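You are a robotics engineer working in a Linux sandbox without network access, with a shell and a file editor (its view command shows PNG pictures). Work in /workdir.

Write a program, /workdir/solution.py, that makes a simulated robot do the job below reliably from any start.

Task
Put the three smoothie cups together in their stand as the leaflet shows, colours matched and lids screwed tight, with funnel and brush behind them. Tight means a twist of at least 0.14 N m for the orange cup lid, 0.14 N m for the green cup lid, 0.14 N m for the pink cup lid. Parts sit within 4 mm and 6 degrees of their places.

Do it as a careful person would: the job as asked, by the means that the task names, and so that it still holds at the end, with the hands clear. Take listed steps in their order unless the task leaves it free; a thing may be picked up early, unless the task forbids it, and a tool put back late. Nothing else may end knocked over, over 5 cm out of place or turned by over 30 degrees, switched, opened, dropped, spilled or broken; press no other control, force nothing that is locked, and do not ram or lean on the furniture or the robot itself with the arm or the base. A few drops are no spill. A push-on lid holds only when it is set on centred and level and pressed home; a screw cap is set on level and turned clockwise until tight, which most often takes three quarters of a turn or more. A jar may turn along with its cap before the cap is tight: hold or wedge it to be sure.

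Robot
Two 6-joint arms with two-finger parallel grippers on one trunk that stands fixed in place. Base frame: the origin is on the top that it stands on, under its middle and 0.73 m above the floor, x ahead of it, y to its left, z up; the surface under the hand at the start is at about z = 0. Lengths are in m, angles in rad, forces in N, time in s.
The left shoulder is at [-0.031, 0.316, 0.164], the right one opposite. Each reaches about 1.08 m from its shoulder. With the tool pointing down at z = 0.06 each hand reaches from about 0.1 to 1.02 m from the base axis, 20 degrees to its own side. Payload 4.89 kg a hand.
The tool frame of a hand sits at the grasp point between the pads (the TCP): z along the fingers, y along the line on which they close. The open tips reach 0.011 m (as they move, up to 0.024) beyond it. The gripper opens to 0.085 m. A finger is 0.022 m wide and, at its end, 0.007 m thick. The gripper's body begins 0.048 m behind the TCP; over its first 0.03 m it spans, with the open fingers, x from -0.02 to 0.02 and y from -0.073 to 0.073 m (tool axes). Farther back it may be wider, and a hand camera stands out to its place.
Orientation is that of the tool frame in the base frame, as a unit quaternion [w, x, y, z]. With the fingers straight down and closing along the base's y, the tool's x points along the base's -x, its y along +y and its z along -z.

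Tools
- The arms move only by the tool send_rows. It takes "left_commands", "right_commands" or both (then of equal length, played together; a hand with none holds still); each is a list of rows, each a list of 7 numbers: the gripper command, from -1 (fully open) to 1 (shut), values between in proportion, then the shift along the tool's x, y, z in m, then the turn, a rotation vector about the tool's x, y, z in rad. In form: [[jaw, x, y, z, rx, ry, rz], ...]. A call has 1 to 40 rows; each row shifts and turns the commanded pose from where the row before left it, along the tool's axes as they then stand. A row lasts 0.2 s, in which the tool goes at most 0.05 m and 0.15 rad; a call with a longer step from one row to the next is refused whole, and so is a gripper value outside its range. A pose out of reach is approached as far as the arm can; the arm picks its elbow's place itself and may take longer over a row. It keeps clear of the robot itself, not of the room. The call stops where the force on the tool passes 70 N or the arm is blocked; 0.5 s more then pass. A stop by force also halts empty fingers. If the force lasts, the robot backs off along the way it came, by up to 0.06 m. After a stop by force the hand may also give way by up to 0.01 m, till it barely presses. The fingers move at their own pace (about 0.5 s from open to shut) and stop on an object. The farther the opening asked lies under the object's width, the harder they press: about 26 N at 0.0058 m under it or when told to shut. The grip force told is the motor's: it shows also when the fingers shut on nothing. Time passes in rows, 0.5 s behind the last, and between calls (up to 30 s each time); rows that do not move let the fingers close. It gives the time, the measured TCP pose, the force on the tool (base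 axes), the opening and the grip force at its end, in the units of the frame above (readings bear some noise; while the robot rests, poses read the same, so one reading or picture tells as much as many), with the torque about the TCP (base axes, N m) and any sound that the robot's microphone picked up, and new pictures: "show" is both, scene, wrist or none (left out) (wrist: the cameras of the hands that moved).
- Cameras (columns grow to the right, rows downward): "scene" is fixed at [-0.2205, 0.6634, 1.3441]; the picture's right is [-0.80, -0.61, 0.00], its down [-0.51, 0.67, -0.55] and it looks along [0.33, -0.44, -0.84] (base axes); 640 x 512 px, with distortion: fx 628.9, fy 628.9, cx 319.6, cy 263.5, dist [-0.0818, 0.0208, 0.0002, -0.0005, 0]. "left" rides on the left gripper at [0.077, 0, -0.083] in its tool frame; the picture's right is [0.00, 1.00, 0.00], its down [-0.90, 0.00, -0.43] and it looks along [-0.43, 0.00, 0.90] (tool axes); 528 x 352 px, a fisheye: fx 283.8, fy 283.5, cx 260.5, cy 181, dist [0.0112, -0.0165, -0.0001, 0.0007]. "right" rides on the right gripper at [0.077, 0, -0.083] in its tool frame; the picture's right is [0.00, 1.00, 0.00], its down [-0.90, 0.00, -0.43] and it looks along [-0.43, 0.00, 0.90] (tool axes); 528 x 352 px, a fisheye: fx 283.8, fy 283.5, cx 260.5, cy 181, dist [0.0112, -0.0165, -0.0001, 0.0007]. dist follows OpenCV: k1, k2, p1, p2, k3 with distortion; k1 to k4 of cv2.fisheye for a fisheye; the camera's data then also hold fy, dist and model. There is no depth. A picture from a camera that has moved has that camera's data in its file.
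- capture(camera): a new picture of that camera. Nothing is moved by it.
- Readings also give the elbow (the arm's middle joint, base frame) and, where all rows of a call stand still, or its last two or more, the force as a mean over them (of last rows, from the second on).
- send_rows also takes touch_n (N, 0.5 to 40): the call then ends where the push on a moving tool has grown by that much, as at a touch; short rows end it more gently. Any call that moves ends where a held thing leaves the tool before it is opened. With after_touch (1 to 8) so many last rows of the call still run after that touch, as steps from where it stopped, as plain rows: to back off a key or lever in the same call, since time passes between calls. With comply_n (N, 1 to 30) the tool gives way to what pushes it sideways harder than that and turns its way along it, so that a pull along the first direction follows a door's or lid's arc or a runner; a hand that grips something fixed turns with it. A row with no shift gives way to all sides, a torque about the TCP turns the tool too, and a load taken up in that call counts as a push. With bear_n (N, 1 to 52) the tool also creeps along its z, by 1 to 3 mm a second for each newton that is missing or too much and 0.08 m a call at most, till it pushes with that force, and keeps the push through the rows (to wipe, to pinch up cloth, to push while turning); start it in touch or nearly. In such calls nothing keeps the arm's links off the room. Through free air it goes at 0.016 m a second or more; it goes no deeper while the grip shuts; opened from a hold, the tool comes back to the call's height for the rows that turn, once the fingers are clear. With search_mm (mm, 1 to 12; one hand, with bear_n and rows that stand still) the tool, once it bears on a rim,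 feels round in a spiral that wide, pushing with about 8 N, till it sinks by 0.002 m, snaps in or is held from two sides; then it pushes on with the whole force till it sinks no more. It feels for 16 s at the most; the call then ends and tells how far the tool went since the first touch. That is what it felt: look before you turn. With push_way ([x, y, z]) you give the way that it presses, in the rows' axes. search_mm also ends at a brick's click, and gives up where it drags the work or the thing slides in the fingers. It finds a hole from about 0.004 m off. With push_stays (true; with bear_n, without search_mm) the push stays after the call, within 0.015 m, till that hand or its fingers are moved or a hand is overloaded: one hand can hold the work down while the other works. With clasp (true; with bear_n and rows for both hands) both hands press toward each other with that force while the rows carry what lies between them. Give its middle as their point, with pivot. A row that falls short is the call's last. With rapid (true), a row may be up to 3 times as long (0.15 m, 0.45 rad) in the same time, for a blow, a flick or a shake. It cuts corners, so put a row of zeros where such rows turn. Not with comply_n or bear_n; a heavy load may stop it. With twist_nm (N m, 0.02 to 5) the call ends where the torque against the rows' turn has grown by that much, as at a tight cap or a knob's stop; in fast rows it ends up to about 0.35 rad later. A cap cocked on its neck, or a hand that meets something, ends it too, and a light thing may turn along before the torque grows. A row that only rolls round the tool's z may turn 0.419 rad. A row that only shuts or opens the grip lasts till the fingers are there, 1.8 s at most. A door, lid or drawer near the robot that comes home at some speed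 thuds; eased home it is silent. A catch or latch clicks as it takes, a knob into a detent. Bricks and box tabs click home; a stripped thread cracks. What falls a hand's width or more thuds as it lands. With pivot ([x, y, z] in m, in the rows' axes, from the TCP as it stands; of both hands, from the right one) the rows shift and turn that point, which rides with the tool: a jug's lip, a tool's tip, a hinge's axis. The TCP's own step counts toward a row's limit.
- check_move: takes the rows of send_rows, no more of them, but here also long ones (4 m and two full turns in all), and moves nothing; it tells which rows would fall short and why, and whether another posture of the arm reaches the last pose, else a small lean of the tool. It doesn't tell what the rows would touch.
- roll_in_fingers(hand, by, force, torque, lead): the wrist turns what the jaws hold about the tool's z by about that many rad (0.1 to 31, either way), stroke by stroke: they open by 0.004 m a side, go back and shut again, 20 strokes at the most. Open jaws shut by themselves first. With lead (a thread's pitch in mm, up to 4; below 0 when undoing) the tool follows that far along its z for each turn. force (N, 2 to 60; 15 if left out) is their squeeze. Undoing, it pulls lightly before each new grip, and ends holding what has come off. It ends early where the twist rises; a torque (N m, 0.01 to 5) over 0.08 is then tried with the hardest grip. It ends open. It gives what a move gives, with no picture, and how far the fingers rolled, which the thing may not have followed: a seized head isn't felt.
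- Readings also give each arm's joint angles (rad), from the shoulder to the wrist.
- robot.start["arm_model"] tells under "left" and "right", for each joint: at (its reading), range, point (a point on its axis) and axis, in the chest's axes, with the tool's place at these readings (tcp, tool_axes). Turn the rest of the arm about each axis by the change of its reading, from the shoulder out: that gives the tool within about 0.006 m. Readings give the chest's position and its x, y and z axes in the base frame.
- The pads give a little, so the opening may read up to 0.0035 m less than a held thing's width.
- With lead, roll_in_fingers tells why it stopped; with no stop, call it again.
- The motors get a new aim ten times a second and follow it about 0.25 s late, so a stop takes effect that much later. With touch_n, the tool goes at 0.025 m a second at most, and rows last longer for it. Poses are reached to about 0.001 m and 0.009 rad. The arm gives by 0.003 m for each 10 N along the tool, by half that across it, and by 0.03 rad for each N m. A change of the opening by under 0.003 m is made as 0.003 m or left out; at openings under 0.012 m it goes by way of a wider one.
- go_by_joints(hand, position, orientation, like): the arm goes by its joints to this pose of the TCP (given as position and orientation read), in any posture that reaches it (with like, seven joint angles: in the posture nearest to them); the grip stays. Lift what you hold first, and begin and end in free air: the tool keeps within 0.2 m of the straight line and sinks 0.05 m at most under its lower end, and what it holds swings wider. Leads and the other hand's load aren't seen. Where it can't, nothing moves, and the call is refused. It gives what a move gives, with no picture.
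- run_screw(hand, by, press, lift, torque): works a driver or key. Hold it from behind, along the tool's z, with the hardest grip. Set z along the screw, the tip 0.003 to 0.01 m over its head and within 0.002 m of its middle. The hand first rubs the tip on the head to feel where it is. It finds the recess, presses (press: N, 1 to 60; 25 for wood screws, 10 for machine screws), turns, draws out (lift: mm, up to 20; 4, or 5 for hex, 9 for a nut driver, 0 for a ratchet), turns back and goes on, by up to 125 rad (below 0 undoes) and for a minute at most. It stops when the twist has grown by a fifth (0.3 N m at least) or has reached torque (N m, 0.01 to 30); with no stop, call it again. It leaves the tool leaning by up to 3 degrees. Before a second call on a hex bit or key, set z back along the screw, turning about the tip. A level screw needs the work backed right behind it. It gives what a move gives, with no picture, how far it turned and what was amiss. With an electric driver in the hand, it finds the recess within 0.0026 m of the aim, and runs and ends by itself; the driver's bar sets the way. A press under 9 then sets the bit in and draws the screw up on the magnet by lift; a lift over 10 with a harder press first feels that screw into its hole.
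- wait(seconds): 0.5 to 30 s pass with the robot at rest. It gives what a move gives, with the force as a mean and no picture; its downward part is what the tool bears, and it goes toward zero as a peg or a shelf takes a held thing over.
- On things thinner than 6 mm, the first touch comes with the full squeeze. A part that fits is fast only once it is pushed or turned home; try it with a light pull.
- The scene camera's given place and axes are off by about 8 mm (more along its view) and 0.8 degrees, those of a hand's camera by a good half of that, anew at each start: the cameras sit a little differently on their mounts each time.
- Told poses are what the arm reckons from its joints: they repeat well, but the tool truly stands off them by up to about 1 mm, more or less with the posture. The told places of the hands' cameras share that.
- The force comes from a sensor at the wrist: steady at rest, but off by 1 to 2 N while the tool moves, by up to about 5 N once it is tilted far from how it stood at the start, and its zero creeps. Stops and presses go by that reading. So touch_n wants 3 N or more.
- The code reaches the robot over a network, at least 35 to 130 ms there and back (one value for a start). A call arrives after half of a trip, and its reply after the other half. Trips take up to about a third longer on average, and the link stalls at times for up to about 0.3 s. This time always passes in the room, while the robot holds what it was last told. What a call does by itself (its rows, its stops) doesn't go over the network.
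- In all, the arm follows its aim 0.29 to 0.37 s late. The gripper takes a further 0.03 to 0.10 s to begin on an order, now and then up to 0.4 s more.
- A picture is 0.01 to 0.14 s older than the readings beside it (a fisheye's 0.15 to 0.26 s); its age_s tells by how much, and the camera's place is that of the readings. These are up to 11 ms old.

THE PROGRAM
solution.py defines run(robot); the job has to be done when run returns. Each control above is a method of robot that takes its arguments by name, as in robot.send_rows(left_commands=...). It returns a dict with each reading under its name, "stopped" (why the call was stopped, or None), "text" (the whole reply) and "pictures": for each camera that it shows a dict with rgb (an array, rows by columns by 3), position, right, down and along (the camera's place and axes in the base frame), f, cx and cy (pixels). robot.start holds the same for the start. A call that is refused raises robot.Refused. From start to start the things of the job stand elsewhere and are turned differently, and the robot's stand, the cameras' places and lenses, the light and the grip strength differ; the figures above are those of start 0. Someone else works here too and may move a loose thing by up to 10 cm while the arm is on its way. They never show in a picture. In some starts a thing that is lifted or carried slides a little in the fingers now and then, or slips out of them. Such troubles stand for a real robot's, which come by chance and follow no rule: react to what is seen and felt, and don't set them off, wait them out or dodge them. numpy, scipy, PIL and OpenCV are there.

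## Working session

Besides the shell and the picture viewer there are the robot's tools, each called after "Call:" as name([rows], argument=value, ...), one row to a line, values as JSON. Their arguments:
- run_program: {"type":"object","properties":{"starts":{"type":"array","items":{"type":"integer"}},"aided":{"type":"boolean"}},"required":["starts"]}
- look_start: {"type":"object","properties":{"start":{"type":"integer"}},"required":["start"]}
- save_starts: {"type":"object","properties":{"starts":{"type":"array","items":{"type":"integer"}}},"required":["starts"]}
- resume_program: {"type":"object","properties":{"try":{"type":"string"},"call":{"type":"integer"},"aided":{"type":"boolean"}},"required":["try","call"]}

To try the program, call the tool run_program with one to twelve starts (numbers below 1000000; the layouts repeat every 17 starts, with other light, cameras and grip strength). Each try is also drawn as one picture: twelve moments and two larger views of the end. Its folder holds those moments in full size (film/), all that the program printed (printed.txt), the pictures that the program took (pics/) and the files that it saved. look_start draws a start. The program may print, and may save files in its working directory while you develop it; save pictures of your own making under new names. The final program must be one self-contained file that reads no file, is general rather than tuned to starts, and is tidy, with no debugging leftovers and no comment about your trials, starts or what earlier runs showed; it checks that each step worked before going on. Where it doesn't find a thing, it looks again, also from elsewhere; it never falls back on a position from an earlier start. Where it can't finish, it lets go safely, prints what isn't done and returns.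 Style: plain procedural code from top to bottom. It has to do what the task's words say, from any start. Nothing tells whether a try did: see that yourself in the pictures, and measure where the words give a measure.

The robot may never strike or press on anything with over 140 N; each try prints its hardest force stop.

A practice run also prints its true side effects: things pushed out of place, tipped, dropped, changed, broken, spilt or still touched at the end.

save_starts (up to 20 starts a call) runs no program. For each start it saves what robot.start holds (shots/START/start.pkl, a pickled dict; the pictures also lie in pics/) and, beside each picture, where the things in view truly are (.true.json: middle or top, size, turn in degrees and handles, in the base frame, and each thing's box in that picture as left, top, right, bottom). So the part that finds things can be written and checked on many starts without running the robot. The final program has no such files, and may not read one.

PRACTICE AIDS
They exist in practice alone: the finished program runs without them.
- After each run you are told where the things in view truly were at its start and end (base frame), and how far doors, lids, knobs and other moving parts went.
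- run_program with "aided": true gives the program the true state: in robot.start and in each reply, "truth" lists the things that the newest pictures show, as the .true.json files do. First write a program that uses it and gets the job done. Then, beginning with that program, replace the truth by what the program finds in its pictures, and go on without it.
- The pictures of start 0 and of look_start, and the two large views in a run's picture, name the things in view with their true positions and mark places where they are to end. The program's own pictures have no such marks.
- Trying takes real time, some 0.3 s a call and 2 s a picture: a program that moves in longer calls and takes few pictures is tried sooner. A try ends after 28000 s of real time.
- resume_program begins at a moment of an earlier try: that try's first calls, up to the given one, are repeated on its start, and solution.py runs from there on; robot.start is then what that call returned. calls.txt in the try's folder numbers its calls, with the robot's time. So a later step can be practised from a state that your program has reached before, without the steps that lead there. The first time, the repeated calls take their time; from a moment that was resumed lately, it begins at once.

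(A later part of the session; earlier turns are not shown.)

Call:
run_program(starts=[44,101,26,109,110,111,112,113,114,115,116,117], aided=true)

```text
start 44: the program ran to its end; ended at 782 s after 467 calls; force stops 0; side effects: none; picture: runs/025_start44/film.png
truly, at the start (base frame, m): smoothie cup stand middle [0.335, 0.066, 0.026], turned 3.0 degrees; orange smoothie cup middle [0.411, 0.415, 0.063], turned -91.0 degrees; mixing grid middle [0.313, 0.527, 0.021], turned -91.0 degrees; orange smoothie straw middle [0.22, -0.124, 0.091], turned -95.0 degrees; green smoothie cup middle [0.409, 0.315, 0.063], turned -91.0 degrees; mixing grid middle [0.092, 0.315, 0.016], turned 179.0 degrees; green smoothie straw middle [0.207, -0.264, 0.091], turned -95.0 degrees; pink smoothie cup middle [0.413, 0.515, 0.063], turned -91.0 degrees; mixing grid middle [0.31, 0.397, 0.021], turned -91.0 degrees; pink smoothie straw middle [0.213, -0.194, 0.091], turned -95.0 degrees; filling funnel middle [0.254, 0.318, 0.032], turned -91.0 degrees; straw brush middle [0.2, -0.333, 0.082], turned -95.0 degrees; orange cup lid middle [0.305, -0.343, 0.024], turned -95.0 degrees; green cup lid middle [0.324, -0.134, 0.024], turned -95.0 degrees; pink cup lid middle [0.364, -0.243, 0.024], turned -95.0 degrees; smoothie cup parts tray middle [0.336, 0.417, 0.005], turned -91.0 degrees
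truly, at the end (base frame, m): smoothie cup stand middle [0.335, 0.066, 0.026], turned 3.0 degrees; orange smoothie cup middle [0.247, 0.046, 0.073], turned -146.0 degrees; orange smoothie straw middle [0.246, 0.045, 0.107], turned -76.0 degrees; green smoothie cup middle [0.337, 0.05, 0.073], turned 175.0 degrees; green smoothie straw middle [0.336, 0.049, 0.107], turned -65.0 degrees; pink smoothie cup middle [0.427, 0.054, 0.073], turned -150.0 degrees; pink smoothie straw middle [0.427, 0.053, 0.107], turned -81.0 degrees; filling funnel middle [0.287, 0.117, 0.042], turned -106.0 degrees; straw brush middle [0.378, 0.121, 0.092], turned -51.0 degrees; orange cup lid middle [0.247, 0.046, 0.137], turned -121.0 degrees; green cup lid middle [0.337, 0.05, 0.137], turned -167.0 degrees; pink cup lid middle [0.427, 0.054, 0.137], turned -153.0 degrees; smoothie cup leaflet middle [0.594, 0.18, 0.133], turned -90.0 degrees; juicing machine parts tray middle [0.568, 0.418, 0.745], turned 90.0 degrees; smoothie cup parts tray middle [0.336, 0.417, 0.005], turned -91.0 degrees; juicing machine fittings tray middle [0.568, -0.218, 0.745], turned 90.0 degrees
All parts are in place and the lids are tight.
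t 782 calls 467 views 107 view_seat@put_in_seat brush | STOP#106:stopped in row 5 (left hand):  | travel@view_seat green cup | view_seat@put_in_seat green cup | put_in_seat@seat_part green cup | again:green cup:True | slid:cup:[-1, 0, 3] | STOP#393:stopped in row 3 (right hand): | again:orange straw:True | take@seat_part orange straw

start 101: the program ran to its end; ended at 777 s after 431 calls; force stops 0; side effects: none; picture: runs/025_start101/film.png
truly, at the start (base frame, m): smoothie cup stand middle [0.225, 0.11, 0.026], turned -96.0 degrees; orange smoothie cup middle [0.362, 0.438, 0.063], turned -91.0 degrees; mixing grid middle [0.275, 0.502, 0.021], turned 86.0 degrees; orange smoothie straw middle [0.19, -0.116, 0.091], turned -94.0 degrees; green smoothie cup middle [0.361, 0.338, 0.063], turned -91.0 degrees; mixing grid middle [0.198, 0.485, 0.021], turned -91.0 degrees; green smoothie straw middle [0.179, -0.256, 0.091], turned -94.0 degrees; pink smoothie cup middle [0.364, 0.538, 0.063], turned -91.0 degrees; mixing grid middle [0.259, 0.403, 0.021], turned -179.0 degrees; pink smoothie straw middle [0.185, -0.186, 0.091], turned -94.0 degrees; filling funnel middle [0.233, 0.322, 0.032], turned 118.0 degrees; straw brush middle [0.174, -0.325, 0.082], turned -94.0 degrees; orange cup lid middle [0.279, -0.333, 0.024], turned -94.0 degrees; green cup lid middle [0.295, -0.124, 0.024], turned -94.0 degrees; pink cup lid middle [0.336, -0.233, 0.024], turned -94.0 degrees; smoothie cup fittings tray middle [0.277, -0.228, 0.025], turned -94.0 degrees
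truly, at the end (base frame, m): smoothie cup stand middle [0.225, 0.11, 0.026], turned -96.0 degrees; orange smoothie cup middle [0.219, 0.202, 0.073], turned -179.0 degrees; orange smoothie straw middle [0.218, 0.202, 0.107], turned -79.0 degrees; green smoothie cup middle [0.21, 0.112, 0.073], turned -163.0 degrees; green smoothie straw middle [0.21, 0.111, 0.107], turned -64.0 degrees; pink smoothie cup middle [0.2, 0.023, 0.073], turned -162.0 degrees; pink smoothie straw middle [0.2, 0.022, 0.107], turned -64.0 degrees; filling funnel middle [0.284, 0.148, 0.042], turned 102.0 degrees; straw brush middle [0.273, 0.06, 0.092], turned -64.0 degrees; orange cup lid middle [0.219, 0.202, 0.137], turned -151.0 degrees; green cup lid middle [0.21, 0.112, 0.137], turned -152.0 degrees; pink cup lid middle [0.2, 0.023, 0.137], turned -135.0 degrees; smoothie cup leaflet middle [0.555, 0.14, 0.133], turned -87.0 degrees; juicing machine parts tray middle [0.518, 0.418, 0.745], turned 90.0 degrees; juicing machine fittings tray middle [0.518, -0.218, 0.745], turned 90.0 degrees; juicing machine lid middle [0.61, 0.345, 0.786], turned 90.0 degrees
All parts are in place and the lids are tight.
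t 777 calls 431 views 96 travel@survey | travel@look_at | view_seat@put_in_seat brush | rim:pink cup | rim:third grid

start 26: the program ran to its end; ended at 467 s after 251 calls; force stops 0; side effects: none; picture: runs/025_start26/film.png
truly, at the start (base frame, m): smoothie cup stand middle [0.263, 0.134, 0.026], turned -87.0 degrees; orange smoothie cup middle [0.355, 0.465, 0.063], turned -90.0 degrees; mixing grid middle [0.262, 0.548, 0.021], turned 16.0 degrees; orange smoothie straw middle [0.172, -0.097, 0.091], turned -86.0 degrees; green smoothie cup middle [0.355, 0.365, 0.063], turned -90.0 degrees; mixing grid middle [0.1, 0.541, 0.016], turned -89.0 degrees; green smoothie straw middle [0.181, -0.236, 0.091], turned -86.0 degrees; pink smoothie cup middle [0.355, 0.565, 0.063], turned -90.0 degrees; mixing grid middle [0.255, 0.445, 0.021], turned -90.0 degrees; pink smoothie straw middle [0.177, -0.166, 0.091], turned -86.0 degrees; filling funnel middle [0.223, 0.353, 0.032], turned -172.0 degrees; straw brush middle [0.186, -0.306, 0.082], turned -86.0 degrees; orange cup lid middle [0.291, -0.299, 0.024], turned -86.0 degrees; green cup lid middle [0.284, -0.078, 0.024], turned 87.0 degrees; pink cup lid middle [0.334, -0.191, 0.024], turned -86.0 degrees; smoothie cup fittings tray middle [0.274, -0.195, 0.025], turned -86.0 degrees
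truly, at the end (base frame, m): smoothie cup stand middle [0.263, 0.134, 0.026], turned -86.0 degrees; orange smoothie cup middle [0.24, 0.224, 0.073], turned -168.0 degrees; mixing grid middle [0.239, 0.224, 0.123], turned -61.0 degrees; orange smoothie straw middle [0.172, -0.096, 0.091], turned -86.0 degrees; green smoothie cup middle [0.245, 0.133, 0.073], turned -180.0 degrees; mixing grid middle [0.251, 0.044, 0.123], turned 151.0 degrees; green smoothie straw middle [0.181, -0.236, 0.091], turned -86.0 degrees; pink smoothie cup middle [0.251, 0.043, 0.073], turned -165.0 degrees; mixing grid middle [0.245, 0.133, 0.123], turned -151.0 degrees; pink smoothie straw middle [0.177, -0.166, 0.091], turned -86.0 degrees; filling funnel middle [0.312, 0.182, 0.042], turned -158.0 degrees; straw brush middle [0.318, 0.092, 0.092], turned -56.0 degrees; orange cup lid middle [0.24, 0.224, 0.139], turned 136.0 degrees; green cup lid middle [0.284, -0.078, 0.024], turned 87.0 degrees; pink cup lid middle [0.334, -0.191, 0.024], turned -86.0 degrees; smoothie cup leaflet middle [0.545, 0.156, 0.133], turned -90.0 degrees
Not done: green lid not in place, pink lid not in place, orange straw not in place, green straw not in place, pink straw not in place, orange lid not tight, green lid not tight, pink lid not tight
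t 467 calls 251 views 62 again:second grid:True | take@seat_part second grid | slid:grid:[1, 0, -2] | travel@screw_lid orange lid | screw_lid@ | travel@look_at

start 109: the program ran to its end; ended at 441 s after 251 calls; force stops 0; side effects: none; picture: runs/025_start109/film.png
truly, at the start (base frame, m): smoothie cup stand middle [0.294, 0.186, 0.026], turned -97.0 degrees; orange smoothie cup middle [0.405, 0.515, 0.063], turned -90.0 degrees; mixing grid middle [0.305, 0.625, 0.021], turned -90.0 degrees; orange smoothie straw middle [0.242, -0.036, 0.091], turned -100.0 degrees; green smoothie cup middle [0.405, 0.415, 0.063], turned -90.0 degrees; mixing grid middle [0.148, 0.505, 0.016], turned 82.0 degrees; green smoothie straw middle [0.218, -0.174, 0.091], turned -100.0 degrees; pink smoothie cup middle [0.405, 0.615, 0.063], turned -90.0 degrees; mixing grid middle [0.305, 0.495, 0.021], turned -90.0 degrees; pink smoothie straw middle [0.23, -0.105, 0.091], turned -100.0 degrees; filling funnel middle [0.25, 0.415, 0.032], turned -90.0 degrees; straw brush middle [0.207, -0.243, 0.082], turned -100.0 degrees; orange cup lid middle [0.31, -0.261, 0.024], turned -100.0 degrees; green cup lid middle [0.346, -0.054, 0.024], turned -100.0 degrees; pink cup lid middle [0.377, -0.166, 0.024], turned -100.0 degrees; smoothie cup parts tray middle [0.33, 0.515, 0.005], turned -90.0 degrees
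truly, at the end (base frame, m): smoothie cup stand middle [0.294, 0.186, 0.026], turned -97.0 degrees; orange smoothie cup middle [0.289, 0.278, 0.073], turned -76.0 degrees; mixing grid middle [0.278, 0.188, 0.123], turned -165.0 degrees; orange smoothie straw middle [0.242, -0.036, 0.091], turned -100.0 degrees; green smoothie cup middle [0.278, 0.188, 0.073], turned -165.0 degrees; mixing grid middle [0.267, 0.098, 0.123], turned 7.0 degrees; green smoothie straw middle [0.218, -0.174, 0.091], turned -100.0 degrees; pink smoothie cup middle [0.267, 0.098, 0.073], turned -165.0 degrees; mixing grid middle [0.29, 0.278, 0.123], turned -121.0 degrees; pink smoothie straw middle [0.23, -0.105, 0.091], turned -100.0 degrees; filling funnel middle [0.352, 0.224, 0.042], turned -105.0 degrees; straw brush middle [0.341, 0.136, 0.092], turned -40.0 degrees; orange cup lid middle [0.289, 0.278, 0.139], turned 96.0 degrees; green cup lid middle [0.346, -0.054, 0.024], turned -100.0 degrees; pink cup lid middle [0.377, -0.166, 0.024], turned -100.0 degrees; smoothie cup leaflet middle [0.608, 0.213, 0.133], turned -91.0 degrees
Not done: green lid not in place, pink lid not in place, orange straw not in place, green straw not in place, pink straw not in place, orange lid not tight, green lid not tight, pink lid not tight
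t 441 calls 251 views 62 again:first grid:True | take@seat_part first grid | travel@screw_lid orange lid | screw_lid@

start 110: the program ran to its end; ended at 721 s after 426 calls; force stops 0; side effects: none; picture: runs/025_start110/film.png
truly, at the start (base frame, m): smoothie cup stand middle [0.316, 0.088, 0.026], turned -101.0 degrees; orange smoothie cup middle [0.404, 0.42, 0.063], turned -89.0 degrees; mixing grid middle [0.303, 0.529, 0.021], turned -89.0 degrees; orange smoothie straw middle [0.227, -0.138, 0.091], turned -94.0 degrees; green smoothie cup middle [0.405, 0.32, 0.063], turned -89.0 degrees; mixing grid middle [0.161, 0.302, 0.016], turned -72.0 degrees; green smoothie straw middle [0.218, -0.278, 0.091], turned -94.0 degrees; pink smoothie cup middle [0.403, 0.52, 0.063], turned -89.0 degrees; mixing grid middle [0.319, 0.42, 0.021], turned 168.0 degrees; pink smoothie straw middle [0.222, -0.208, 0.091], turned -94.0 degrees; filling funnel middle [0.25, 0.318, 0.032], turned -89.0 degrees; straw brush middle [0.214, -0.347, 0.082], turned -94.0 degrees; orange cup lid middle [0.318, -0.354, 0.024], turned -94.0 degrees; green cup lid middle [0.332, -0.144, 0.024], turned -94.0 degrees; pink cup lid middle [0.375, -0.252, 0.024], turned -94.0 degrees; smoothie cup fittings tray middle [0.315, -0.249, 0.025], turned -94.0 degrees
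truly, at the end (base frame, m): smoothie cup stand middle [0.316, 0.088, 0.026], turned -101.0 degrees; orange smoothie cup middle [0.317, 0.18, 0.073], turned -160.0 degrees; orange smoothie straw middle [0.318, 0.18, 0.107], turned -64.0 degrees; green smoothie cup middle [0.3, 0.092, 0.073], turned -177.0 degrees; green smoothie straw middle [0.3, 0.091, 0.107], turned -49.0 degrees; pink smoothie cup middle [0.283, 0.003, 0.073], turned -176.0 degrees; pink smoothie straw middle [0.284, 0.003, 0.107], turned -79.0 degrees; filling funnel middle [0.376, 0.121, 0.042], turned -120.0 degrees; straw brush middle [0.36, 0.034, 0.092], turned -49.0 degrees; orange cup lid middle [0.317, 0.18, 0.137], turned -106.0 degrees; green cup lid middle [0.3, 0.092, 0.137], turned -166.0 degrees; pink cup lid middle [0.283, 0.003, 0.137], turned -135.0 degrees; smoothie cup leaflet middle [0.607, 0.104, 0.133], turned -87.0 degrees; juicing machine parts tray middle [0.568, 0.418, 0.745], turned 90.0 degrees; smoothie cup parts tray middle [0.329, 0.419, 0.005], turned -89.0 degrees; juicing machine fittings tray middle [0.568, -0.218, 0.745], turned 90.0 degrees
All parts are in place and the lids are tight.
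t 721 calls 426 views 97 again:orange cup:True | take@seat_part orange cup

start 111: the program ran to its end; ended at 498 s after 276 calls; force stops 0; side effects: none; picture: runs/025_start111/film.png
truly, at the start (base frame, m): smoothie cup stand middle [0.263, 0.134, 0.026], turned -87.0 degrees; orange smoothie cup middle [0.355, 0.465, 0.063], turned -90.0 degrees; mixing grid middle [0.262, 0.548, 0.021], turned 16.0 degrees; orange smoothie straw middle [0.172, -0.097, 0.091], turned -86.0 degrees; green smoothie cup middle [0.355, 0.365, 0.063], turned -90.0 degrees; mixing grid middle [0.1, 0.541, 0.016], turned -89.0 degrees; green smoothie straw middle [0.182, -0.236, 0.091], turned -86.0 degrees; pink smoothie cup middle [0.355, 0.565, 0.063], turned -90.0 degrees; mixing grid middle [0.255, 0.445, 0.021], turned -90.0 degrees; pink smoothie straw middle [0.177, -0.166, 0.091], turned -86.0 degrees; filling funnel middle [0.223, 0.353, 0.032], turned -172.0 degrees; straw brush middle [0.186, -0.306, 0.082], turned -86.0 degrees; orange cup lid middle [0.291, -0.299, 0.024], turned -86.0 degrees; green cup lid middle [0.284, -0.078, 0.024], turned 87.0 degrees; pink cup lid middle [0.334, -0.191, 0.024], turned -86.0 degrees; smoothie cup fittings tray middle [0.274, -0.195, 0.025], turned -86.0 degrees
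truly, at the end (base frame, m): smoothie cup stand middle [0.263, 0.134, 0.026], turned -87.0 degrees; orange smoothie cup middle [0.241, 0.223, 0.073], turned -167.0 degrees; mixing grid middle [0.246, 0.132, 0.123], turned -74.0 degrees; orange smoothie straw middle [0.172, -0.097, 0.091], turned -86.0 degrees; green smoothie cup middle [0.246, 0.133, 0.073], turned -166.0 degrees; mixing grid middle [0.252, 0.043, 0.123], turned 150.0 degrees; green smoothie straw middle [0.182, -0.236, 0.091], turned -86.0 degrees; pink smoothie cup middle [0.252, 0.042, 0.073], turned 179.0 degrees; mixing grid middle [0.241, 0.224, 0.123], turned -122.0 degrees; pink smoothie straw middle [0.177, -0.166, 0.091], turned -86.0 degrees; filling funnel middle [0.314, 0.182, 0.042], turned -164.0 degrees; straw brush middle [0.318, 0.092, 0.092], turned -59.0 degrees; orange cup lid middle [0.241, 0.223, 0.139], turned 137.0 degrees; green cup lid middle [0.284, -0.078, 0.024], turned 87.0 degrees; pink cup lid middle [0.334, -0.191, 0.024], turned -86.0 degrees; smoothie cup leaflet middle [0.545, 0.156, 0.133], turned -90.0 degrees
Not done: green lid not in place, pink lid not in place, orange straw not in place, green straw not in place, pink straw not in place, orange lid not tight, green lid not tight, pink lid not tight
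t 498 calls 276 views 69 STOP#62:stopped in row 6 (left hand):  | travel@view_seat funnel | view_seat@put_in_seat funnel | put_in_seat@seat_part funnel | again:funnel:True | again:pink cup:True | take@seat_part pink cup | travel@screw_lid orange lid | screw_lid@ | travel@look_at

start 112: the program ran to its end; ended at 723 s after 424 calls; force stops 0; side effects: none; picture: runs/025_start112/film.png
truly, at the start (base frame, m): smoothie cup stand middle [0.335, 0.066, 0.026], turned 3.0 degrees; orange smoothie cup middle [0.411, 0.415, 0.063], turned -91.0 degrees; mixing grid middle [0.313, 0.527, 0.021], turned -91.0 degrees; orange smoothie straw middle [0.22, -0.124, 0.091], turned -95.0 degrees; green smoothie cup middle [0.409, 0.315, 0.063], turned -91.0 degrees; mixing grid middle [0.092, 0.315, 0.016], turned 179.0 degrees; green smoothie straw middle [0.207, -0.264, 0.091], turned -95.0 degrees; pink smoothie cup middle [0.413, 0.515, 0.063], turned -91.0 degrees; mixing grid middle [0.31, 0.397, 0.021], turned -91.0 degrees; pink smoothie straw middle [0.213, -0.194, 0.091], turned -95.0 degrees; filling funnel middle [0.254, 0.318, 0.032], turned -91.0 degrees; straw brush middle [0.2, -0.333, 0.082], turned -95.0 degrees; orange cup lid middle [0.305, -0.343, 0.024], turned -95.0 degrees; green cup lid middle [0.324, -0.134, 0.024], turned -95.0 degrees; pink cup lid middle [0.364, -0.243, 0.024], turned -95.0 degrees; smoothie cup parts tray middle [0.336, 0.417, 0.005], turned -91.0 degrees
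truly, at the end (base frame, m): smoothie cup stand middle [0.335, 0.066, 0.026], turned 3.0 degrees; orange smoothie cup middle [0.247, 0.046, 0.073], turned -149.0 degrees; orange smoothie straw middle [0.248, 0.046, 0.107], turned -80.0 degrees; green smoothie cup middle [0.337, 0.05, 0.073], turned -120.0 degrees; green smoothie straw middle [0.337, 0.049, 0.107], turned -65.0 degrees; pink smoothie cup middle [0.427, 0.054, 0.073], turned -150.0 degrees; pink smoothie straw middle [0.428, 0.053, 0.107], turned -81.0 degrees; filling funnel middle [0.288, 0.117, 0.042], turned -106.0 degrees; straw brush middle [0.378, 0.121, 0.092], turned -51.0 degrees; orange cup lid middle [0.247, 0.046, 0.137], turned -121.0 degrees; green cup lid middle [0.337, 0.05, 0.137], turned -165.0 degrees; pink cup lid middle [0.427, 0.054, 0.137], turned -154.0 degrees; smoothie cup leaflet middle [0.593, 0.18, 0.133], turned -90.0 degrees; smoothie cup parts tray middle [0.336, 0.417, 0.005], turned -91.0 degrees; smoothie cup fittings tray middle [0.305, -0.238, 0.025], turned -95.0 degrees
All parts are in place and the lids are tight.
t 723 calls 424 views 96 slid:grid:[1, 0, -8]

start 113: the program ran to its end; ended at 773 s after 430 calls; force stops 0; side effects: none; picture: runs/025_start113/film.png
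truly, at the start (base frame, m): smoothie cup stand middle [0.302, 0.204, 0.026], turned -91.0 degrees; orange smoothie cup middle [0.405, 0.515, 0.063], turned -90.0 degrees; mixing grid middle [0.305, 0.625, 0.021], turned -90.0 degrees; orange smoothie straw middle [0.221, -0.015, 0.091], turned -94.0 degrees; green smoothie cup middle [0.421, 0.416, 0.063], turned -3.0 degrees; mixing grid middle [0.145, 0.584, 0.016], turned -8.0 degrees; pink smoothie cup middle [0.392, 0.621, 0.063], turned 94.0 degrees; mixing grid middle [0.305, 0.495, 0.021], turned -90.0 degrees; pink smoothie straw middle [0.216, -0.084, 0.091], turned -94.0 degrees; filling funnel middle [0.289, 0.402, 0.032], turned 165.0 degrees; straw brush middle [0.207, -0.224, 0.082], turned -94.0 degrees; orange cup lid middle [0.311, -0.231, 0.024], turned -94.0 degrees; green cup lid middle [0.326, -0.022, 0.024], turned -94.0 degrees; pink cup lid middle [0.385, -0.134, 0.024], turned -138.0 degrees; smoothie cup parts tray middle [0.33, 0.515, 0.005], turned -90.0 degrees; feed hopper middle [0.465, 0.608, 0.767], turned 90.0 degrees
truly, at the end (base frame, m): smoothie cup stand middle [0.302, 0.204, 0.026], turned -91.0 degrees; orange smoothie cup middle [0.288, 0.296, 0.073], turned -88.0 degrees; orange smoothie straw middle [0.287, 0.295, 0.107], turned -79.0 degrees; green smoothie cup middle [0.286, 0.206, 0.073], turned -88.0 degrees; green smoothie straw middle [0.286, 0.206, 0.107], turned -64.0 degrees; pink smoothie cup middle [0.285, 0.116, 0.073], turned 22.0 degrees; pink smoothie straw middle [0.285, 0.115, 0.107], turned -79.0 degrees; filling funnel middle [0.356, 0.248, 0.042], turned 149.0 degrees; straw brush middle [0.354, 0.158, 0.092], turned -34.0 degrees; orange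 cup lid middle [0.288, 0.296, 0.137], turned -137.0 degrees; green cup lid middle [0.286, 0.206, 0.137], turned -164.0 degrees; pink cup lid middle [0.285, 0.116, 0.137], turned 165.0 degrees; smoothie cup leaflet middle [0.606, 0.205, 0.133], turned -90.0 degrees; juicing machine parts tray middle [0.568, 0.518, 0.745], turned 90.0 degrees; juicing bowl middle [0.494, 0.453, 0.788], turned 90.0 degrees; smoothie cup parts tray middle [0.33, 0.515, 0.005], turned -90.0 degrees
All parts are in place and the lids are tight.
t 773 calls 430 views 95

start 114: the program ran to its end; ended at 771 s after 432 calls; force stops 0; side effects: none; picture: runs/025_start114/film.png
truly, at the start (base frame, m): smoothie cup stand middle [0.271, 0.178, 0.026], turned -98.0 degrees; orange smoothie cup middle [0.409, 0.525, 0.063], turned -91.0 degrees; mixing grid middle [0.31, 0.636, 0.021], turned -91.0 degrees; orange smoothie straw middle [0.218, -0.057, 0.091], turned -88.0 degrees; green smoothie cup middle [0.407, 0.425, 0.063], turned -91.0 degrees; mixing grid middle [0.244, 0.572, 0.021], turned -91.0 degrees; green smoothie straw middle [0.223, -0.197, 0.091], turned -88.0 degrees; pink smoothie cup middle [0.407, 0.637, 0.063], turned 16.0 degrees; mixing grid middle [0.325, 0.505, 0.021], turned 7.0 degrees; pink smoothie straw middle [0.221, -0.127, 0.091], turned -88.0 degrees; filling funnel middle [0.252, 0.427, 0.032], turned -91.0 degrees; straw brush middle [0.226, -0.267, 0.082], turned -88.0 degrees; orange cup lid middle [0.331, -0.263, 0.024], turned -88.0 degrees; green cup lid middle [0.339, -0.038, 0.024], turned 101.0 degrees; pink cup lid middle [0.377, -0.156, 0.024], turned -88.0 degrees; smoothie cup parts tray middle [0.334,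 0.526, 0.005], turned -91.0 degrees
truly, at the end (base frame, m): smoothie cup stand middle [0.272, 0.178, 0.026], turned -98.0 degrees; orange smoothie cup middle [0.267, 0.27, 0.073], turned -88.0 degrees; orange smoothie straw middle [0.267, 0.27, 0.107], turned -73.0 degrees; green smoothie cup middle [0.255, 0.181, 0.073], turned -179.0 degrees; green smoothie straw middle [0.256, 0.181, 0.107], turned -57.0 degrees; pink smoothie cup middle [0.243, 0.091, 0.073], turned -55.0 degrees; pink smoothie straw middle [0.243, 0.09, 0.107], turned -73.0 degrees; filling funnel middle [0.33, 0.215, 0.042], turned -106.0 degrees; straw brush middle [0.319, 0.126, 0.092], turned -42.0 degrees; orange cup lid middle [0.267, 0.27, 0.137], turned -115.0 degrees; green cup lid middle [0.255, 0.181, 0.137], turned 44.0 degrees; pink cup lid middle [0.243, 0.091, 0.137], turned -129.0 degrees; smoothie cup leaflet middle [0.599, 0.134, 0.133], turned -89.0 degrees; juicing machine parts tray middle [0.568, 0.518, 0.745], turned 90.0 degrees; juicing bowl middle [0.494, 0.453, 0.788], turned 90.0 degrees; smoothie cup parts tray middle [0.334, 0.526, 0.005], turned -91.0 degrees
All parts are in place and the lids are tight.
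t 771 calls 432 views 97 again:green cup:True | take@seat_part green cup

start 115: the program ran to its end; ended at 727 s after 428 calls; force stops 0; side effects: none; picture: runs/025_start115/film.png
truly, at the start (base frame, m): smoothie cup stand middle [0.338, 0.083, 0.026], turned -80.0 degrees; orange smoothie cup middle [0.413, 0.438, 0.063], turned -88.0 degrees; mixing grid middle [0.31, 0.545, 0.021], turned -88.0 degrees; orange smoothie straw middle [0.226, -0.138, 0.091], turned -94.0 degrees; green smoothie cup middle [0.416, 0.338, 0.063], turned -88.0 degrees; mixing grid middle [0.148, 0.266, 0.016], turned 122.0 degrees; green smoothie straw middle [0.216, -0.278, 0.091], turned -94.0 degrees; pink smoothie cup middle [0.411, 0.538, 0.063], turned -88.0 degrees; mixing grid middle [0.314, 0.416, 0.021], turned -88.0 degrees; pink smoothie straw middle [0.221, -0.208, 0.091], turned -94.0 degrees; filling funnel middle [0.261, 0.334, 0.032], turned -88.0 degrees; straw brush middle [0.211, -0.348, 0.082], turned -94.0 degrees; orange cup lid middle [0.316, -0.355, 0.024], turned -94.0 degrees; green cup lid middle [0.331, -0.146, 0.024], turned -94.0 degrees; pink cup lid middle [0.373, -0.254, 0.024], turned -94.0 degrees; smoothie cup fittings tray middle [0.313, -0.25, 0.025], turned -94.0 degrees
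truly, at the end (base frame, m): smoothie cup stand middle [0.334, 0.084, 0.026], turned -80.0 degrees; orange smoothie cup middle [0.303, 0.171, 0.073], turned -144.0 degrees; orange smoothie straw middle [0.303, 0.17, 0.107], turned -65.0 degrees; green smoothie cup middle [0.318, 0.082, 0.073], turned -147.0 degrees; green smoothie straw middle [0.317, 0.082, 0.107], turned -50.0 degrees; pink smoothie cup middle [0.333, -0.008, 0.073], turned -146.0 degrees; pink smoothie straw middle [0.332, -0.008, 0.107], turned -79.0 degrees; filling funnel middle [0.378, 0.137, 0.042], turned -118.0 degrees; straw brush middle [0.394, 0.048, 0.092], turned -49.0 degrees; orange cup lid middle [0.303, 0.171, 0.137], turned -104.0 degrees; green cup lid middle [0.318, 0.082, 0.137], turned -166.0 degrees; pink cup lid middle [0.333, -0.008, 0.137], turned -136.0 degrees; juicing machine parts tray middle [0.568, 0.418, 0.745], turned 90.0 degrees; smoothie cup leaflet middle [0.604, 0.073, 0.133], turned -90.0 degrees; smoothie cup parts tray middle [0.338, 0.436, 0.005], turned -88.0 degrees; juicing bowl middle [0.494, 0.353, 0.788], turned 90.0 degrees
All parts are in place and the lids are tight.
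t 726 calls 428 views 96 rim:brush | again:second grid:True | take@seat_part second grid

start 116: the program ran to its end; ended at 264 s after 126 calls; force stops 0; side effects: none; picture: runs/025_start116/film.png
truly, at the start (base frame, m): smoothie cup stand middle [0.25, 0.188, 0.026], turned -88.0 degrees; orange smoothie cup middle [0.407, 0.504, 0.063], turned 71.0 degrees; mixing grid middle [0.305, 0.625, 0.021], turned -90.0 degrees; orange smoothie straw middle [0.229, -0.039, 0.091], turned -88.0 degrees; green smoothie cup middle [0.405, 0.415, 0.063], turned -90.0 degrees; mixing grid middle [0.105, 0.602, 0.016], turned -54.0 degrees; green smoothie straw middle [0.233, -0.179, 0.091], turned -88.0 degrees; pink smoothie cup middle [0.405, 0.615, 0.063], turned -90.0 degrees; mixing grid middle [0.305, 0.495, 0.021], turned -90.0 degrees; pink smoothie straw middle [0.231, -0.109, 0.091], turned -88.0 degrees; filling funnel middle [0.25, 0.415, 0.032], turned -90.0 degrees; straw brush middle [0.235, -0.249, 0.082], turned -88.0 degrees; orange cup lid middle [0.34, -0.246, 0.024], turned -88.0 degrees; green cup lid middle [0.334, -0.036, 0.024], turned -88.0 degrees; pink cup lid middle [0.387, -0.139, 0.024], turned -88.0 degrees; smoothie cup parts tray middle [0.33, 0.515, 0.005], turned -90.0 degrees
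truly, at the end (base frame, m): smoothie cup stand middle [0.25, 0.188, 0.026], turned -88.0 degrees; orange smoothie cup middle [0.408, 0.506, 0.063], turned 66.0 degrees; mixing grid middle [0.305, 0.625, 0.021], turned -90.0 degrees; orange smoothie straw middle [0.229, -0.039, 0.091], turned -88.0 degrees; green smoothie cup middle [0.353, 0.483, 0.036], turned -147.0 degrees; mixing grid middle [0.105, 0.602, 0.016], turned -54.0 degrees; green smoothie straw middle [0.233, -0.179, 0.091], turned -88.0 degrees; pink smoothie cup middle [0.236, 0.097, 0.073], turned -165.0 degrees; mixing grid middle [0.297, 0.493, 0.021], turned -87.0 degrees; pink smoothie straw middle [0.231, -0.109, 0.091], turned -88.0 degrees; filling funnel middle [0.301, 0.235, 0.042], turned -105.0 degrees; straw brush middle [0.304, 0.144, 0.092], turned -28.0 degrees; orange cup lid middle [0.34, -0.246, 0.024], turned -88.0 degrees; green cup lid middle [0.334, -0.036, 0.024], turned -88.0 degrees; pink cup lid middle [0.387, -0.139, 0.024], turned -88.0 degrees; smoothie cup leaflet middle [0.595, 0.221, 0.133], turned -88.0 degrees
Not done: orange lid not in place, green lid not in place, pink lid not in place, orange straw not in place, green straw not in place, pink straw not in place, orange cup not in place, green cup not in place, first grid not in place, second grid not in place, third grid not in place, orange lid not tight, green lid not tight, pink lid not tight
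t 264 calls 126 views 32 travel@look_at | STOP#110:stopped in row 8 (left hand):  | travel@view_seat green cup | view_seat@put_in_seat green cup | put_in_seat@seat_part green cup | again:green cup:True | withdraw@shift_part green cup | take@shift_part green cup | shift_part@seat_part green cup | seat_part@

start 117: the program ran to its end; ended at 743 s after 446 calls; force stops 0; side effects: none; picture: runs/025_start117/film.png
truly, at the start (base frame, m): smoothie cup stand middle [0.279, 0.189, 0.026], turned -94.0 degrees; orange smoothie cup middle [0.408, 0.505, 0.063], turned 108.0 degrees; mixing grid middle [0.322, 0.59, 0.021], turned -91.0 degrees; orange smoothie straw middle [0.23, -0.027, 0.091], turned -93.0 degrees; green smoothie cup middle [0.403, 0.387, 0.063], turned -4.0 degrees; mixing grid middle [0.151, 0.517, 0.016], turned -5.0 degrees; green smoothie straw middle [0.224, -0.167, 0.091], turned -93.0 degrees; pink smoothie cup middle [0.405, 0.615, 0.063], turned -90.0 degrees; mixing grid middle [0.305, 0.495, 0.021], turned -90.0 degrees; pink smoothie straw middle [0.227, -0.097, 0.091], turned -93.0 degrees; filling funnel middle [0.25, 0.415, 0.032], turned -90.0 degrees; straw brush middle [0.221, -0.237, 0.082], turned -93.0 degrees; orange cup lid middle [0.326, -0.241, 0.024], turned -93.0 degrees; green cup lid middle [0.335, -0.032, 0.024], turned -93.0 degrees; pink cup lid middle [0.38, -0.139, 0.024], turned -93.0 degrees; smoothie cup parts tray middle [0.33, 0.515, 0.005], turned -90.0 degrees
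truly, at the end (base frame, m): smoothie cup stand middle [0.279, 0.19, 0.026], turned -94.0 degrees; orange smoothie cup middle [0.268, 0.282, 0.073], turned 36.0 degrees; orange smoothie straw middle [0.268, 0.283, 0.107], turned -78.0 degrees; green smoothie cup middle [0.263, 0.192, 0.073], turned -60.0 degrees; green smoothie straw middle [0.262, 0.193, 0.107], turned -63.0 degrees; pink smoothie cup middle [0.257, 0.102, 0.073], turned -162.0 degrees; pink smoothie straw middle [0.256, 0.102, 0.107], turned -77.0 degrees; filling funnel middle [0.335, 0.231, 0.042], turned -104.0 degrees; straw brush middle [0.329, 0.141, 0.092], turned -32.0 degrees; orange cup lid middle [0.268, 0.282, 0.137], turned -133.0 degrees; green cup lid middle [0.263, 0.192, 0.137], turned -164.0 degrees; pink cup lid middle [0.257, 0.102, 0.137], turned -150.0 degrees; smoothie cup leaflet middle [0.604, 0.259, 0.133], turned -88.0 degrees; juicing machine parts tray middle [0.568, 0.518, 0.745], turned 90.0 degrees; juicing bowl middle [0.494, 0.453, 0.788], turned 90.0 degrees; smoothie cup parts tray middle [0.332, 0.516, 0.005], turned -90.0 degrees
All parts are in place and the lids are tight.
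t 743 calls 446 views 99 travel@look_at | slid:grid:[0, 0, -2]
```

```bash
cd /workdir && for r in 025_start26 025_start109; do echo == $r; grep -n -B22 -A8 "screw_lid orange lid" runs/$r/trace.txt | cut -c1-220 | tail -32; done; echo; echo == 116;  grep -n -A70 "STOP\|#110 " runs/025_start116/trace.txt | cut -c1-230 | head -110
```

```text
== 025_start26
643-    refit_stand (view56,view57) -> True  0.3s
644-      fit cup share 0.73 moved [ 0.  -0.1  0. ]
645-    refit_seated (view56,view57) orange cup -> True  0.1s
646-      fit_held (view56,view57) lid ([0.0048 0.0008 0.0434],[-0.1562 -0.0048 -0.9877]) (0.001,0.001,0,0,0.010,0) 0.032 -> (0.824,([0.0049 0.0008 0.0434],[-0.1620 -0.0048 -0.9868]))  0.1s
647-      fit_held (view56,view57) lid ([0.0049 0.0008 0.0434],[-0.1620 -0.0048 -0.9868]) (0.003,0.000,0.015,0,0.160,0) 0.032 -> (0.794,([0.0049 0.0008 0.0434],[-0.1651 -0.0048 -0.9863]))  0.2s
648-    carried_hold (view56,view57) lid ([0.0048 0.0008 0.0434],[-0.1562 -0.0048 -0.9877]) -> ([0.0049 0.0008 0.0434],[-0.1620 -0.0048 -0.9868])  0.2s
649-    lower right [0.2397 0.2244 0.1230] 0.007 1.047
650-      #223 t404 r x1  at [0.2392, 0.2224, 0.1816] err [-0.0, 0.3, 0.0] F [0.0, -0.2, -1.0] gap 0.0439  
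651-      #224 t406 r x5 touch_n at [0.2396, 0.2222, 0.1672] err [0.4, 0.1, 6.6] F [0.4, 0.2, 0.5] gap 0.0439 stopped in row 5 (right hand): the force on the tool changed by as much as was asked; the  
652-    lower  -> True  0.0s
653-  put_in_seat  -> True  1.0s
654-  #225 t407 r x2  at [0.2397, 0.2221, 0.1672] err [0.1, -0.1, 0.0] F [0.2, 0.1, -0.5] gap 0.0553  
655-  #226 t408 r x2  at [0.2397, 0.2223, 0.2161] err [0.1, 0.1, -0.1] F [0.2, 0.0, -0.5] gap 0.0553  
656-  #227 t410 r x2  at [0.2397, 0.2223, 0.2158] err [0.1, 0.1, -0.4] F [0.3, 0.2, -0.9] gap 0.0553  
657-  VIEW 58
658-  check_seated orange lid (view58)
659-      fit stand share 0.61 moved [-0.4  0.   0. ]
660-    refit_stand (view58) -> True  0.1s
661-      fit lid share 0.76 moved [ 0.1 -0.1  0. ]
662-    refit_seated (view58) orange lid -> True  0.0s
663-  check_seated  -> True  0.2s
664-seat_part  -> right  8.3s
665:screw_lid orange lid right
666-  travel right [1.0973 0.4346 1.4204 1.8550 1.5708 -2.8000]
667-    #229 t412 l x2  at [0.0884, 0.8882, 0.3533] err [0.0, -0.1, 0.3] F [-0.5, 0.6, 0.0] gap 0.0304  
668-    #230 t418 r x24  at [0.2399, 0.224, 0.1982] err [0.4, -0.3, 0.6] F [0.2, -0.3, -0.3] gap 0.0553  
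669-  travel  -> True  0.1s
670-  #231 t419 r x2  at [0.24, 0.224, 0.1981] err [0.5, -0.3, 0.5] F [0.1, -0.2, -0.4] gap 0.0599  
671-  VIEW 59
672-      fit stand share 0.52 moved [-0.  -2.8  0. ]
673-    refit_stand (view59) -> True  0.1s
== 025_start109
642-    refit_stand (view56,view57) -> True  0.3s
643-      fit cup share 0.74 moved [ 0.1 -0.   0. ]
644-    refit_seated (view56,view57) orange cup -> True  0.1s
645-      fit_held (view56,view57) lid ([0.0050 0.0000 0.0439],[-0.1449 0.0006 -0.9894]) (0.001,0.001,0,0,0.010,0) 0.033 -> (0.735,([0.0050 0.0001 0.0439],[-0.1466 0.0006 -0.9892]))  0.1s
646-      fit_held (view56,view57) lid ([0.0050 0.0001 0.0439],[-0.1466 0.0006 -0.9892]) (0.003,0.000,0.015,0,0.160,0) 0.033 -> (0.812,([0.0048 0.0001 0.0446],[-0.1522 0.0006 -0.9883]))  0.2s
647-    carried_hold (view56,view57) lid ([0.0050 0.0000 0.0439],[-0.1449 0.0006 -0.9894]) -> ([0.0050 0.0001 0.0439],[-0.1466 0.0006 -0.9892])  0.2s
648-    lower right [0.2882 0.2766 0.1230] 0.007 0.785
649-      #222 t383 r x1  at [0.2868, 0.2756, 0.1825] err [-0.4, 0.1, 0.3] F [-0.2, 0.2, -0.1] gap 0.0435  
650-      #223 t385 r x5 touch_n at [0.2872, 0.2761, 0.1674] err [-0.0, 0.6, 6.2] F [-0.2, -0.1, 0.8] gap 0.0435 stopped in row 5 (right hand): the force on the tool changed by as much as was asked; the  
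651-    lower  -> True  0.0s
652-  put_in_seat  -> True  1.1s
653-  #224 t386 r x2  at [0.2872, 0.2761, 0.1674] err [0.0, 0.0, 0.0] F [0.0, -0.2, 0.3] gap 0.0547  
654-  #225 t387 r x2  at [0.287, 0.2759, 0.2162] err [-0.2, -0.2, -0.2] F [-0.1, 0.6, -0.2] gap 0.0547  
655-  #226 t388 r x2  at [0.287, 0.276, 0.2159] err [-0.2, -0.1, -0.5] F [-0.1, 0.3, 0.0] gap 0.0547  
656-  VIEW 58
657-  check_seated orange lid (view58)
658-      fit stand share 0.66 moved [0.  0.5 0. ]
659-    refit_stand (view58) -> True  0.1s
660-      fit lid share 0.79 moved [-0.2  0.3  0. ]
661-    refit_seated (view58) orange lid -> True  0.0s
662-  check_seated  -> True  0.2s
663-seat_part  -> right  13.9s
664:screw_lid orange lid right
665-  travel right [1.0714 0.5918 1.1777 1.7694 1.5708 -2.8000]
666-    #228 t390 l x2  at [0.5094, 0.2861, 0.352] err [-0.3, 0.2, -1.2] F [-0.6, 0.3, 0.5] gap 0.0308  
667-    #229 t396 r x26  at [0.2877, 0.2769, 0.1973] err [-0.3, -0.5, -0.3] F [-0.2, 0.1, 0.1] gap 0.0547  
668-  travel  -> True  0.2s
669-  #230 t397 r x2  at [0.2876, 0.2769, 0.1974] err [-0.4, -0.5, -0.2] F [0.1, 0.4, 0.2] gap 0.0600  
670-  VIEW 59
671-      fit stand share 0.47 moved [-0.1 -0.3  0. ]
672-    refit_stand (view59) -> True  0.1s

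== 116
313:        #110 t219 l x18  at [0.3746, 0.3693, 0.2895] err [141.4, 103.5, -36.0] F [0.6, 0.2, 0.5] gap 0.0000 stopped in row 8 (left hand): the held thing left the tool; the commanded pose is now the  heard: thud
314-      travel  -> False  0.0s
315-    view_seat  -> None  0.0s
316-  put_in_seat  -> False  0.0s
317-  #111 t220 l x2  at [0.3745, 0.3691, 0.2895] err [-0.1, -0.2, 0.0] F [0.5, 0.3, 0.0] gap 0.0852  
318-  #112 t222 l x3  at [0.3741, 0.3697, 0.3427] err [-0.5, 0.4, 0.2] F [0.8, -0.7, 0.0] gap 0.0852  
319-  #113 t223 l x2  at [0.3743, 0.3698, 0.3426] err [-0.3, 0.5, 0.1] F [1.3, -0.9, -0.2] gap 0.0852  
320-  VIEW 29
321-  find_again green cup [0.3741 0.3697 0.3427] view29
322-    look_for (green cup) [0.3741 0.3697 0.3427] (view29) 0.130
323-      find_part (view29) green cup [0.3741 0.3697 0.3427] 0.130 -> (0.135,[0.3603 0.4456 0.0000])  0.3s
324-      find_lying_cup (view29) green cup [0.3741 0.3697 0.3427] 0.130 -> (0.741,[0.3767 0.4312 0.0356],[-0.4252 0.9051 -0.0000])  0.6s
325-    look_for  -> True  0.9s
326-  find_again  -> True  0.9s
327-  shift_part green cup ([0.4040 0.4147 0.0050],[0.4035 0.6237 0.0000],[0.2482 0.4162 0.0050])
328-    plan_transfer green cup [0.4040 0.4147 0.0050] 0 () -> (None,None)  5.9s
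329-    withdraw 
330-      #115 t232 l x8  at [0.5294, 0.4238, 0.3538] err [0.3, -1.0, 0.7] F [1.6, 0.3, 0.1] gap 0.0852  
331-      #116 t233 r x1  at [0.5236, -0.3556, 0.3497] err [-1.0, -0.9, -3.4] F [-0.2, -0.8, 0.1] gap 0.0236  
332-      #117 t234 l x1  at [0.5296, 0.424, 0.3539] err [0.5, -0.8, 0.8] F [1.7, 0.3, 0.5] gap 0.0852  
333-    withdraw  -> None  0.0s
334-    plan_transfer green cup [0.4040 0.4147 0.0050] 0 () -> (None,None)  5.8s
335-    plan_transfer green cup [0.4035 0.6237 0.0000] 0 () -> ((left,-1.000,5.236,0.785),M)  3.8s
336-    take green cup left -1.000 5.236
337-      travel left [-1.2189 -0.3119 2.3853 1.5991 1.2300 -2.4089]
338-        #118 t249 l x21  at [0.3311, 0.5316, 0.1318] err [1.1, -0.1, 0.6] F [0.0, 0.7, -0.5] gap 0.0852  
339-      travel  -> True  0.0s
340-      #119 t250 l x2  at [0.331, 0.5315, 0.1316] err [1.0, -0.2, 0.4] F [-0.3, 0.7, -0.5] gap 0.0852  
341-      VIEW 30
342-      find_part (view30) green cup [0.3767 0.4312 0.0356] 0.012 -> (0.041,[0.3738 0.4329 0.0050])  0.1s
343-      find_lying_cup (view30) green cup [0.3767 0.4312 0.0356] 0.012 -> (0.709,[0.3770 0.4288 0.0326],[-0.4288 0.9034 -0.0000])  1.2s
344-      find_part (view30) orange cup [0.4059 0.5048 0.0050] 0.012 -> (0.210,[0.4075 0.5053 0.0050])  0.1s
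345-      find_part (view30) first grid [0.3034 0.4952 0.0050] 0.012 -> (0.336,[0.2952 0.4923 0.0050])  0.1s
346-    take  -> False  1.6s
347-  shift_part  -> False  17.8s
348-seat_part  -> None  20.0s
349-look_at [0.2495 0.1887 0.1200] 0.300
350-  travel left [0.5078 -0.5920 2.1107 1.6632 1.7095 -2.3820]
351-    #121 t257 l x22  at [0.2601, 0.1934, 0.3145] err [-2.6, 1.2, 0.1] F [1.7, 0.0, 0.3] gap 0.0852  
352-  travel  -> True  0.0s
353-  #122 t258 l x2  at [0.2602, 0.1935, 0.3144] err [-2.5, 1.3, -0.0] F [1.7, 0.0, 0.1] gap 0.0852  
354-  VIEW 31
355-look_at  -> (view31)  0.1s
356-check_seated brush (view31)
357-    fit stand share 0.86 moved [0.7 0.8 0. ]
358-  refit_stand (view31) -> True  0.1s
359-    fit brush share 0.84 moved [-0.6  0.2  0. ]
360-  refit_seated (view31) brush -> True  0.0s
361-check_seated  -> True  0.2s
362-check_seated funnel (view31)
363-    fit stand share 0.84 moved [-0. -0.  0.]
364-  refit_stand (view31) -> True  0.1s
365-    fit funnel share 0.98 moved [-0.4  0.1  0. ]
366-  refit_seated (view31) funnel -> True  0.0s
367-check_seated  -> True  0.2s
368-withdraw 
369-  #124 t262 l x14  at [0.5252, 0.3533, 0.3531] err [0.6, -1.4, -0.0] F [0.8, -0.5, 1.3] gap 0.0852  
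370-  #125 t263 r x1  at [0.5236, -0.3556, 0.3497] err [-1.0, -0.9, -3.4] F [0.0, -0.5, 0.4] gap 0.0236  
371-  #126 t264 l x1  at [0.525, 0.3532, 0.3531] err [0.4, -1.5, -0.0] F [0.9, -0.3, 1.1] gap 0.0852  
372-withdraw  -> None  0.1s
```

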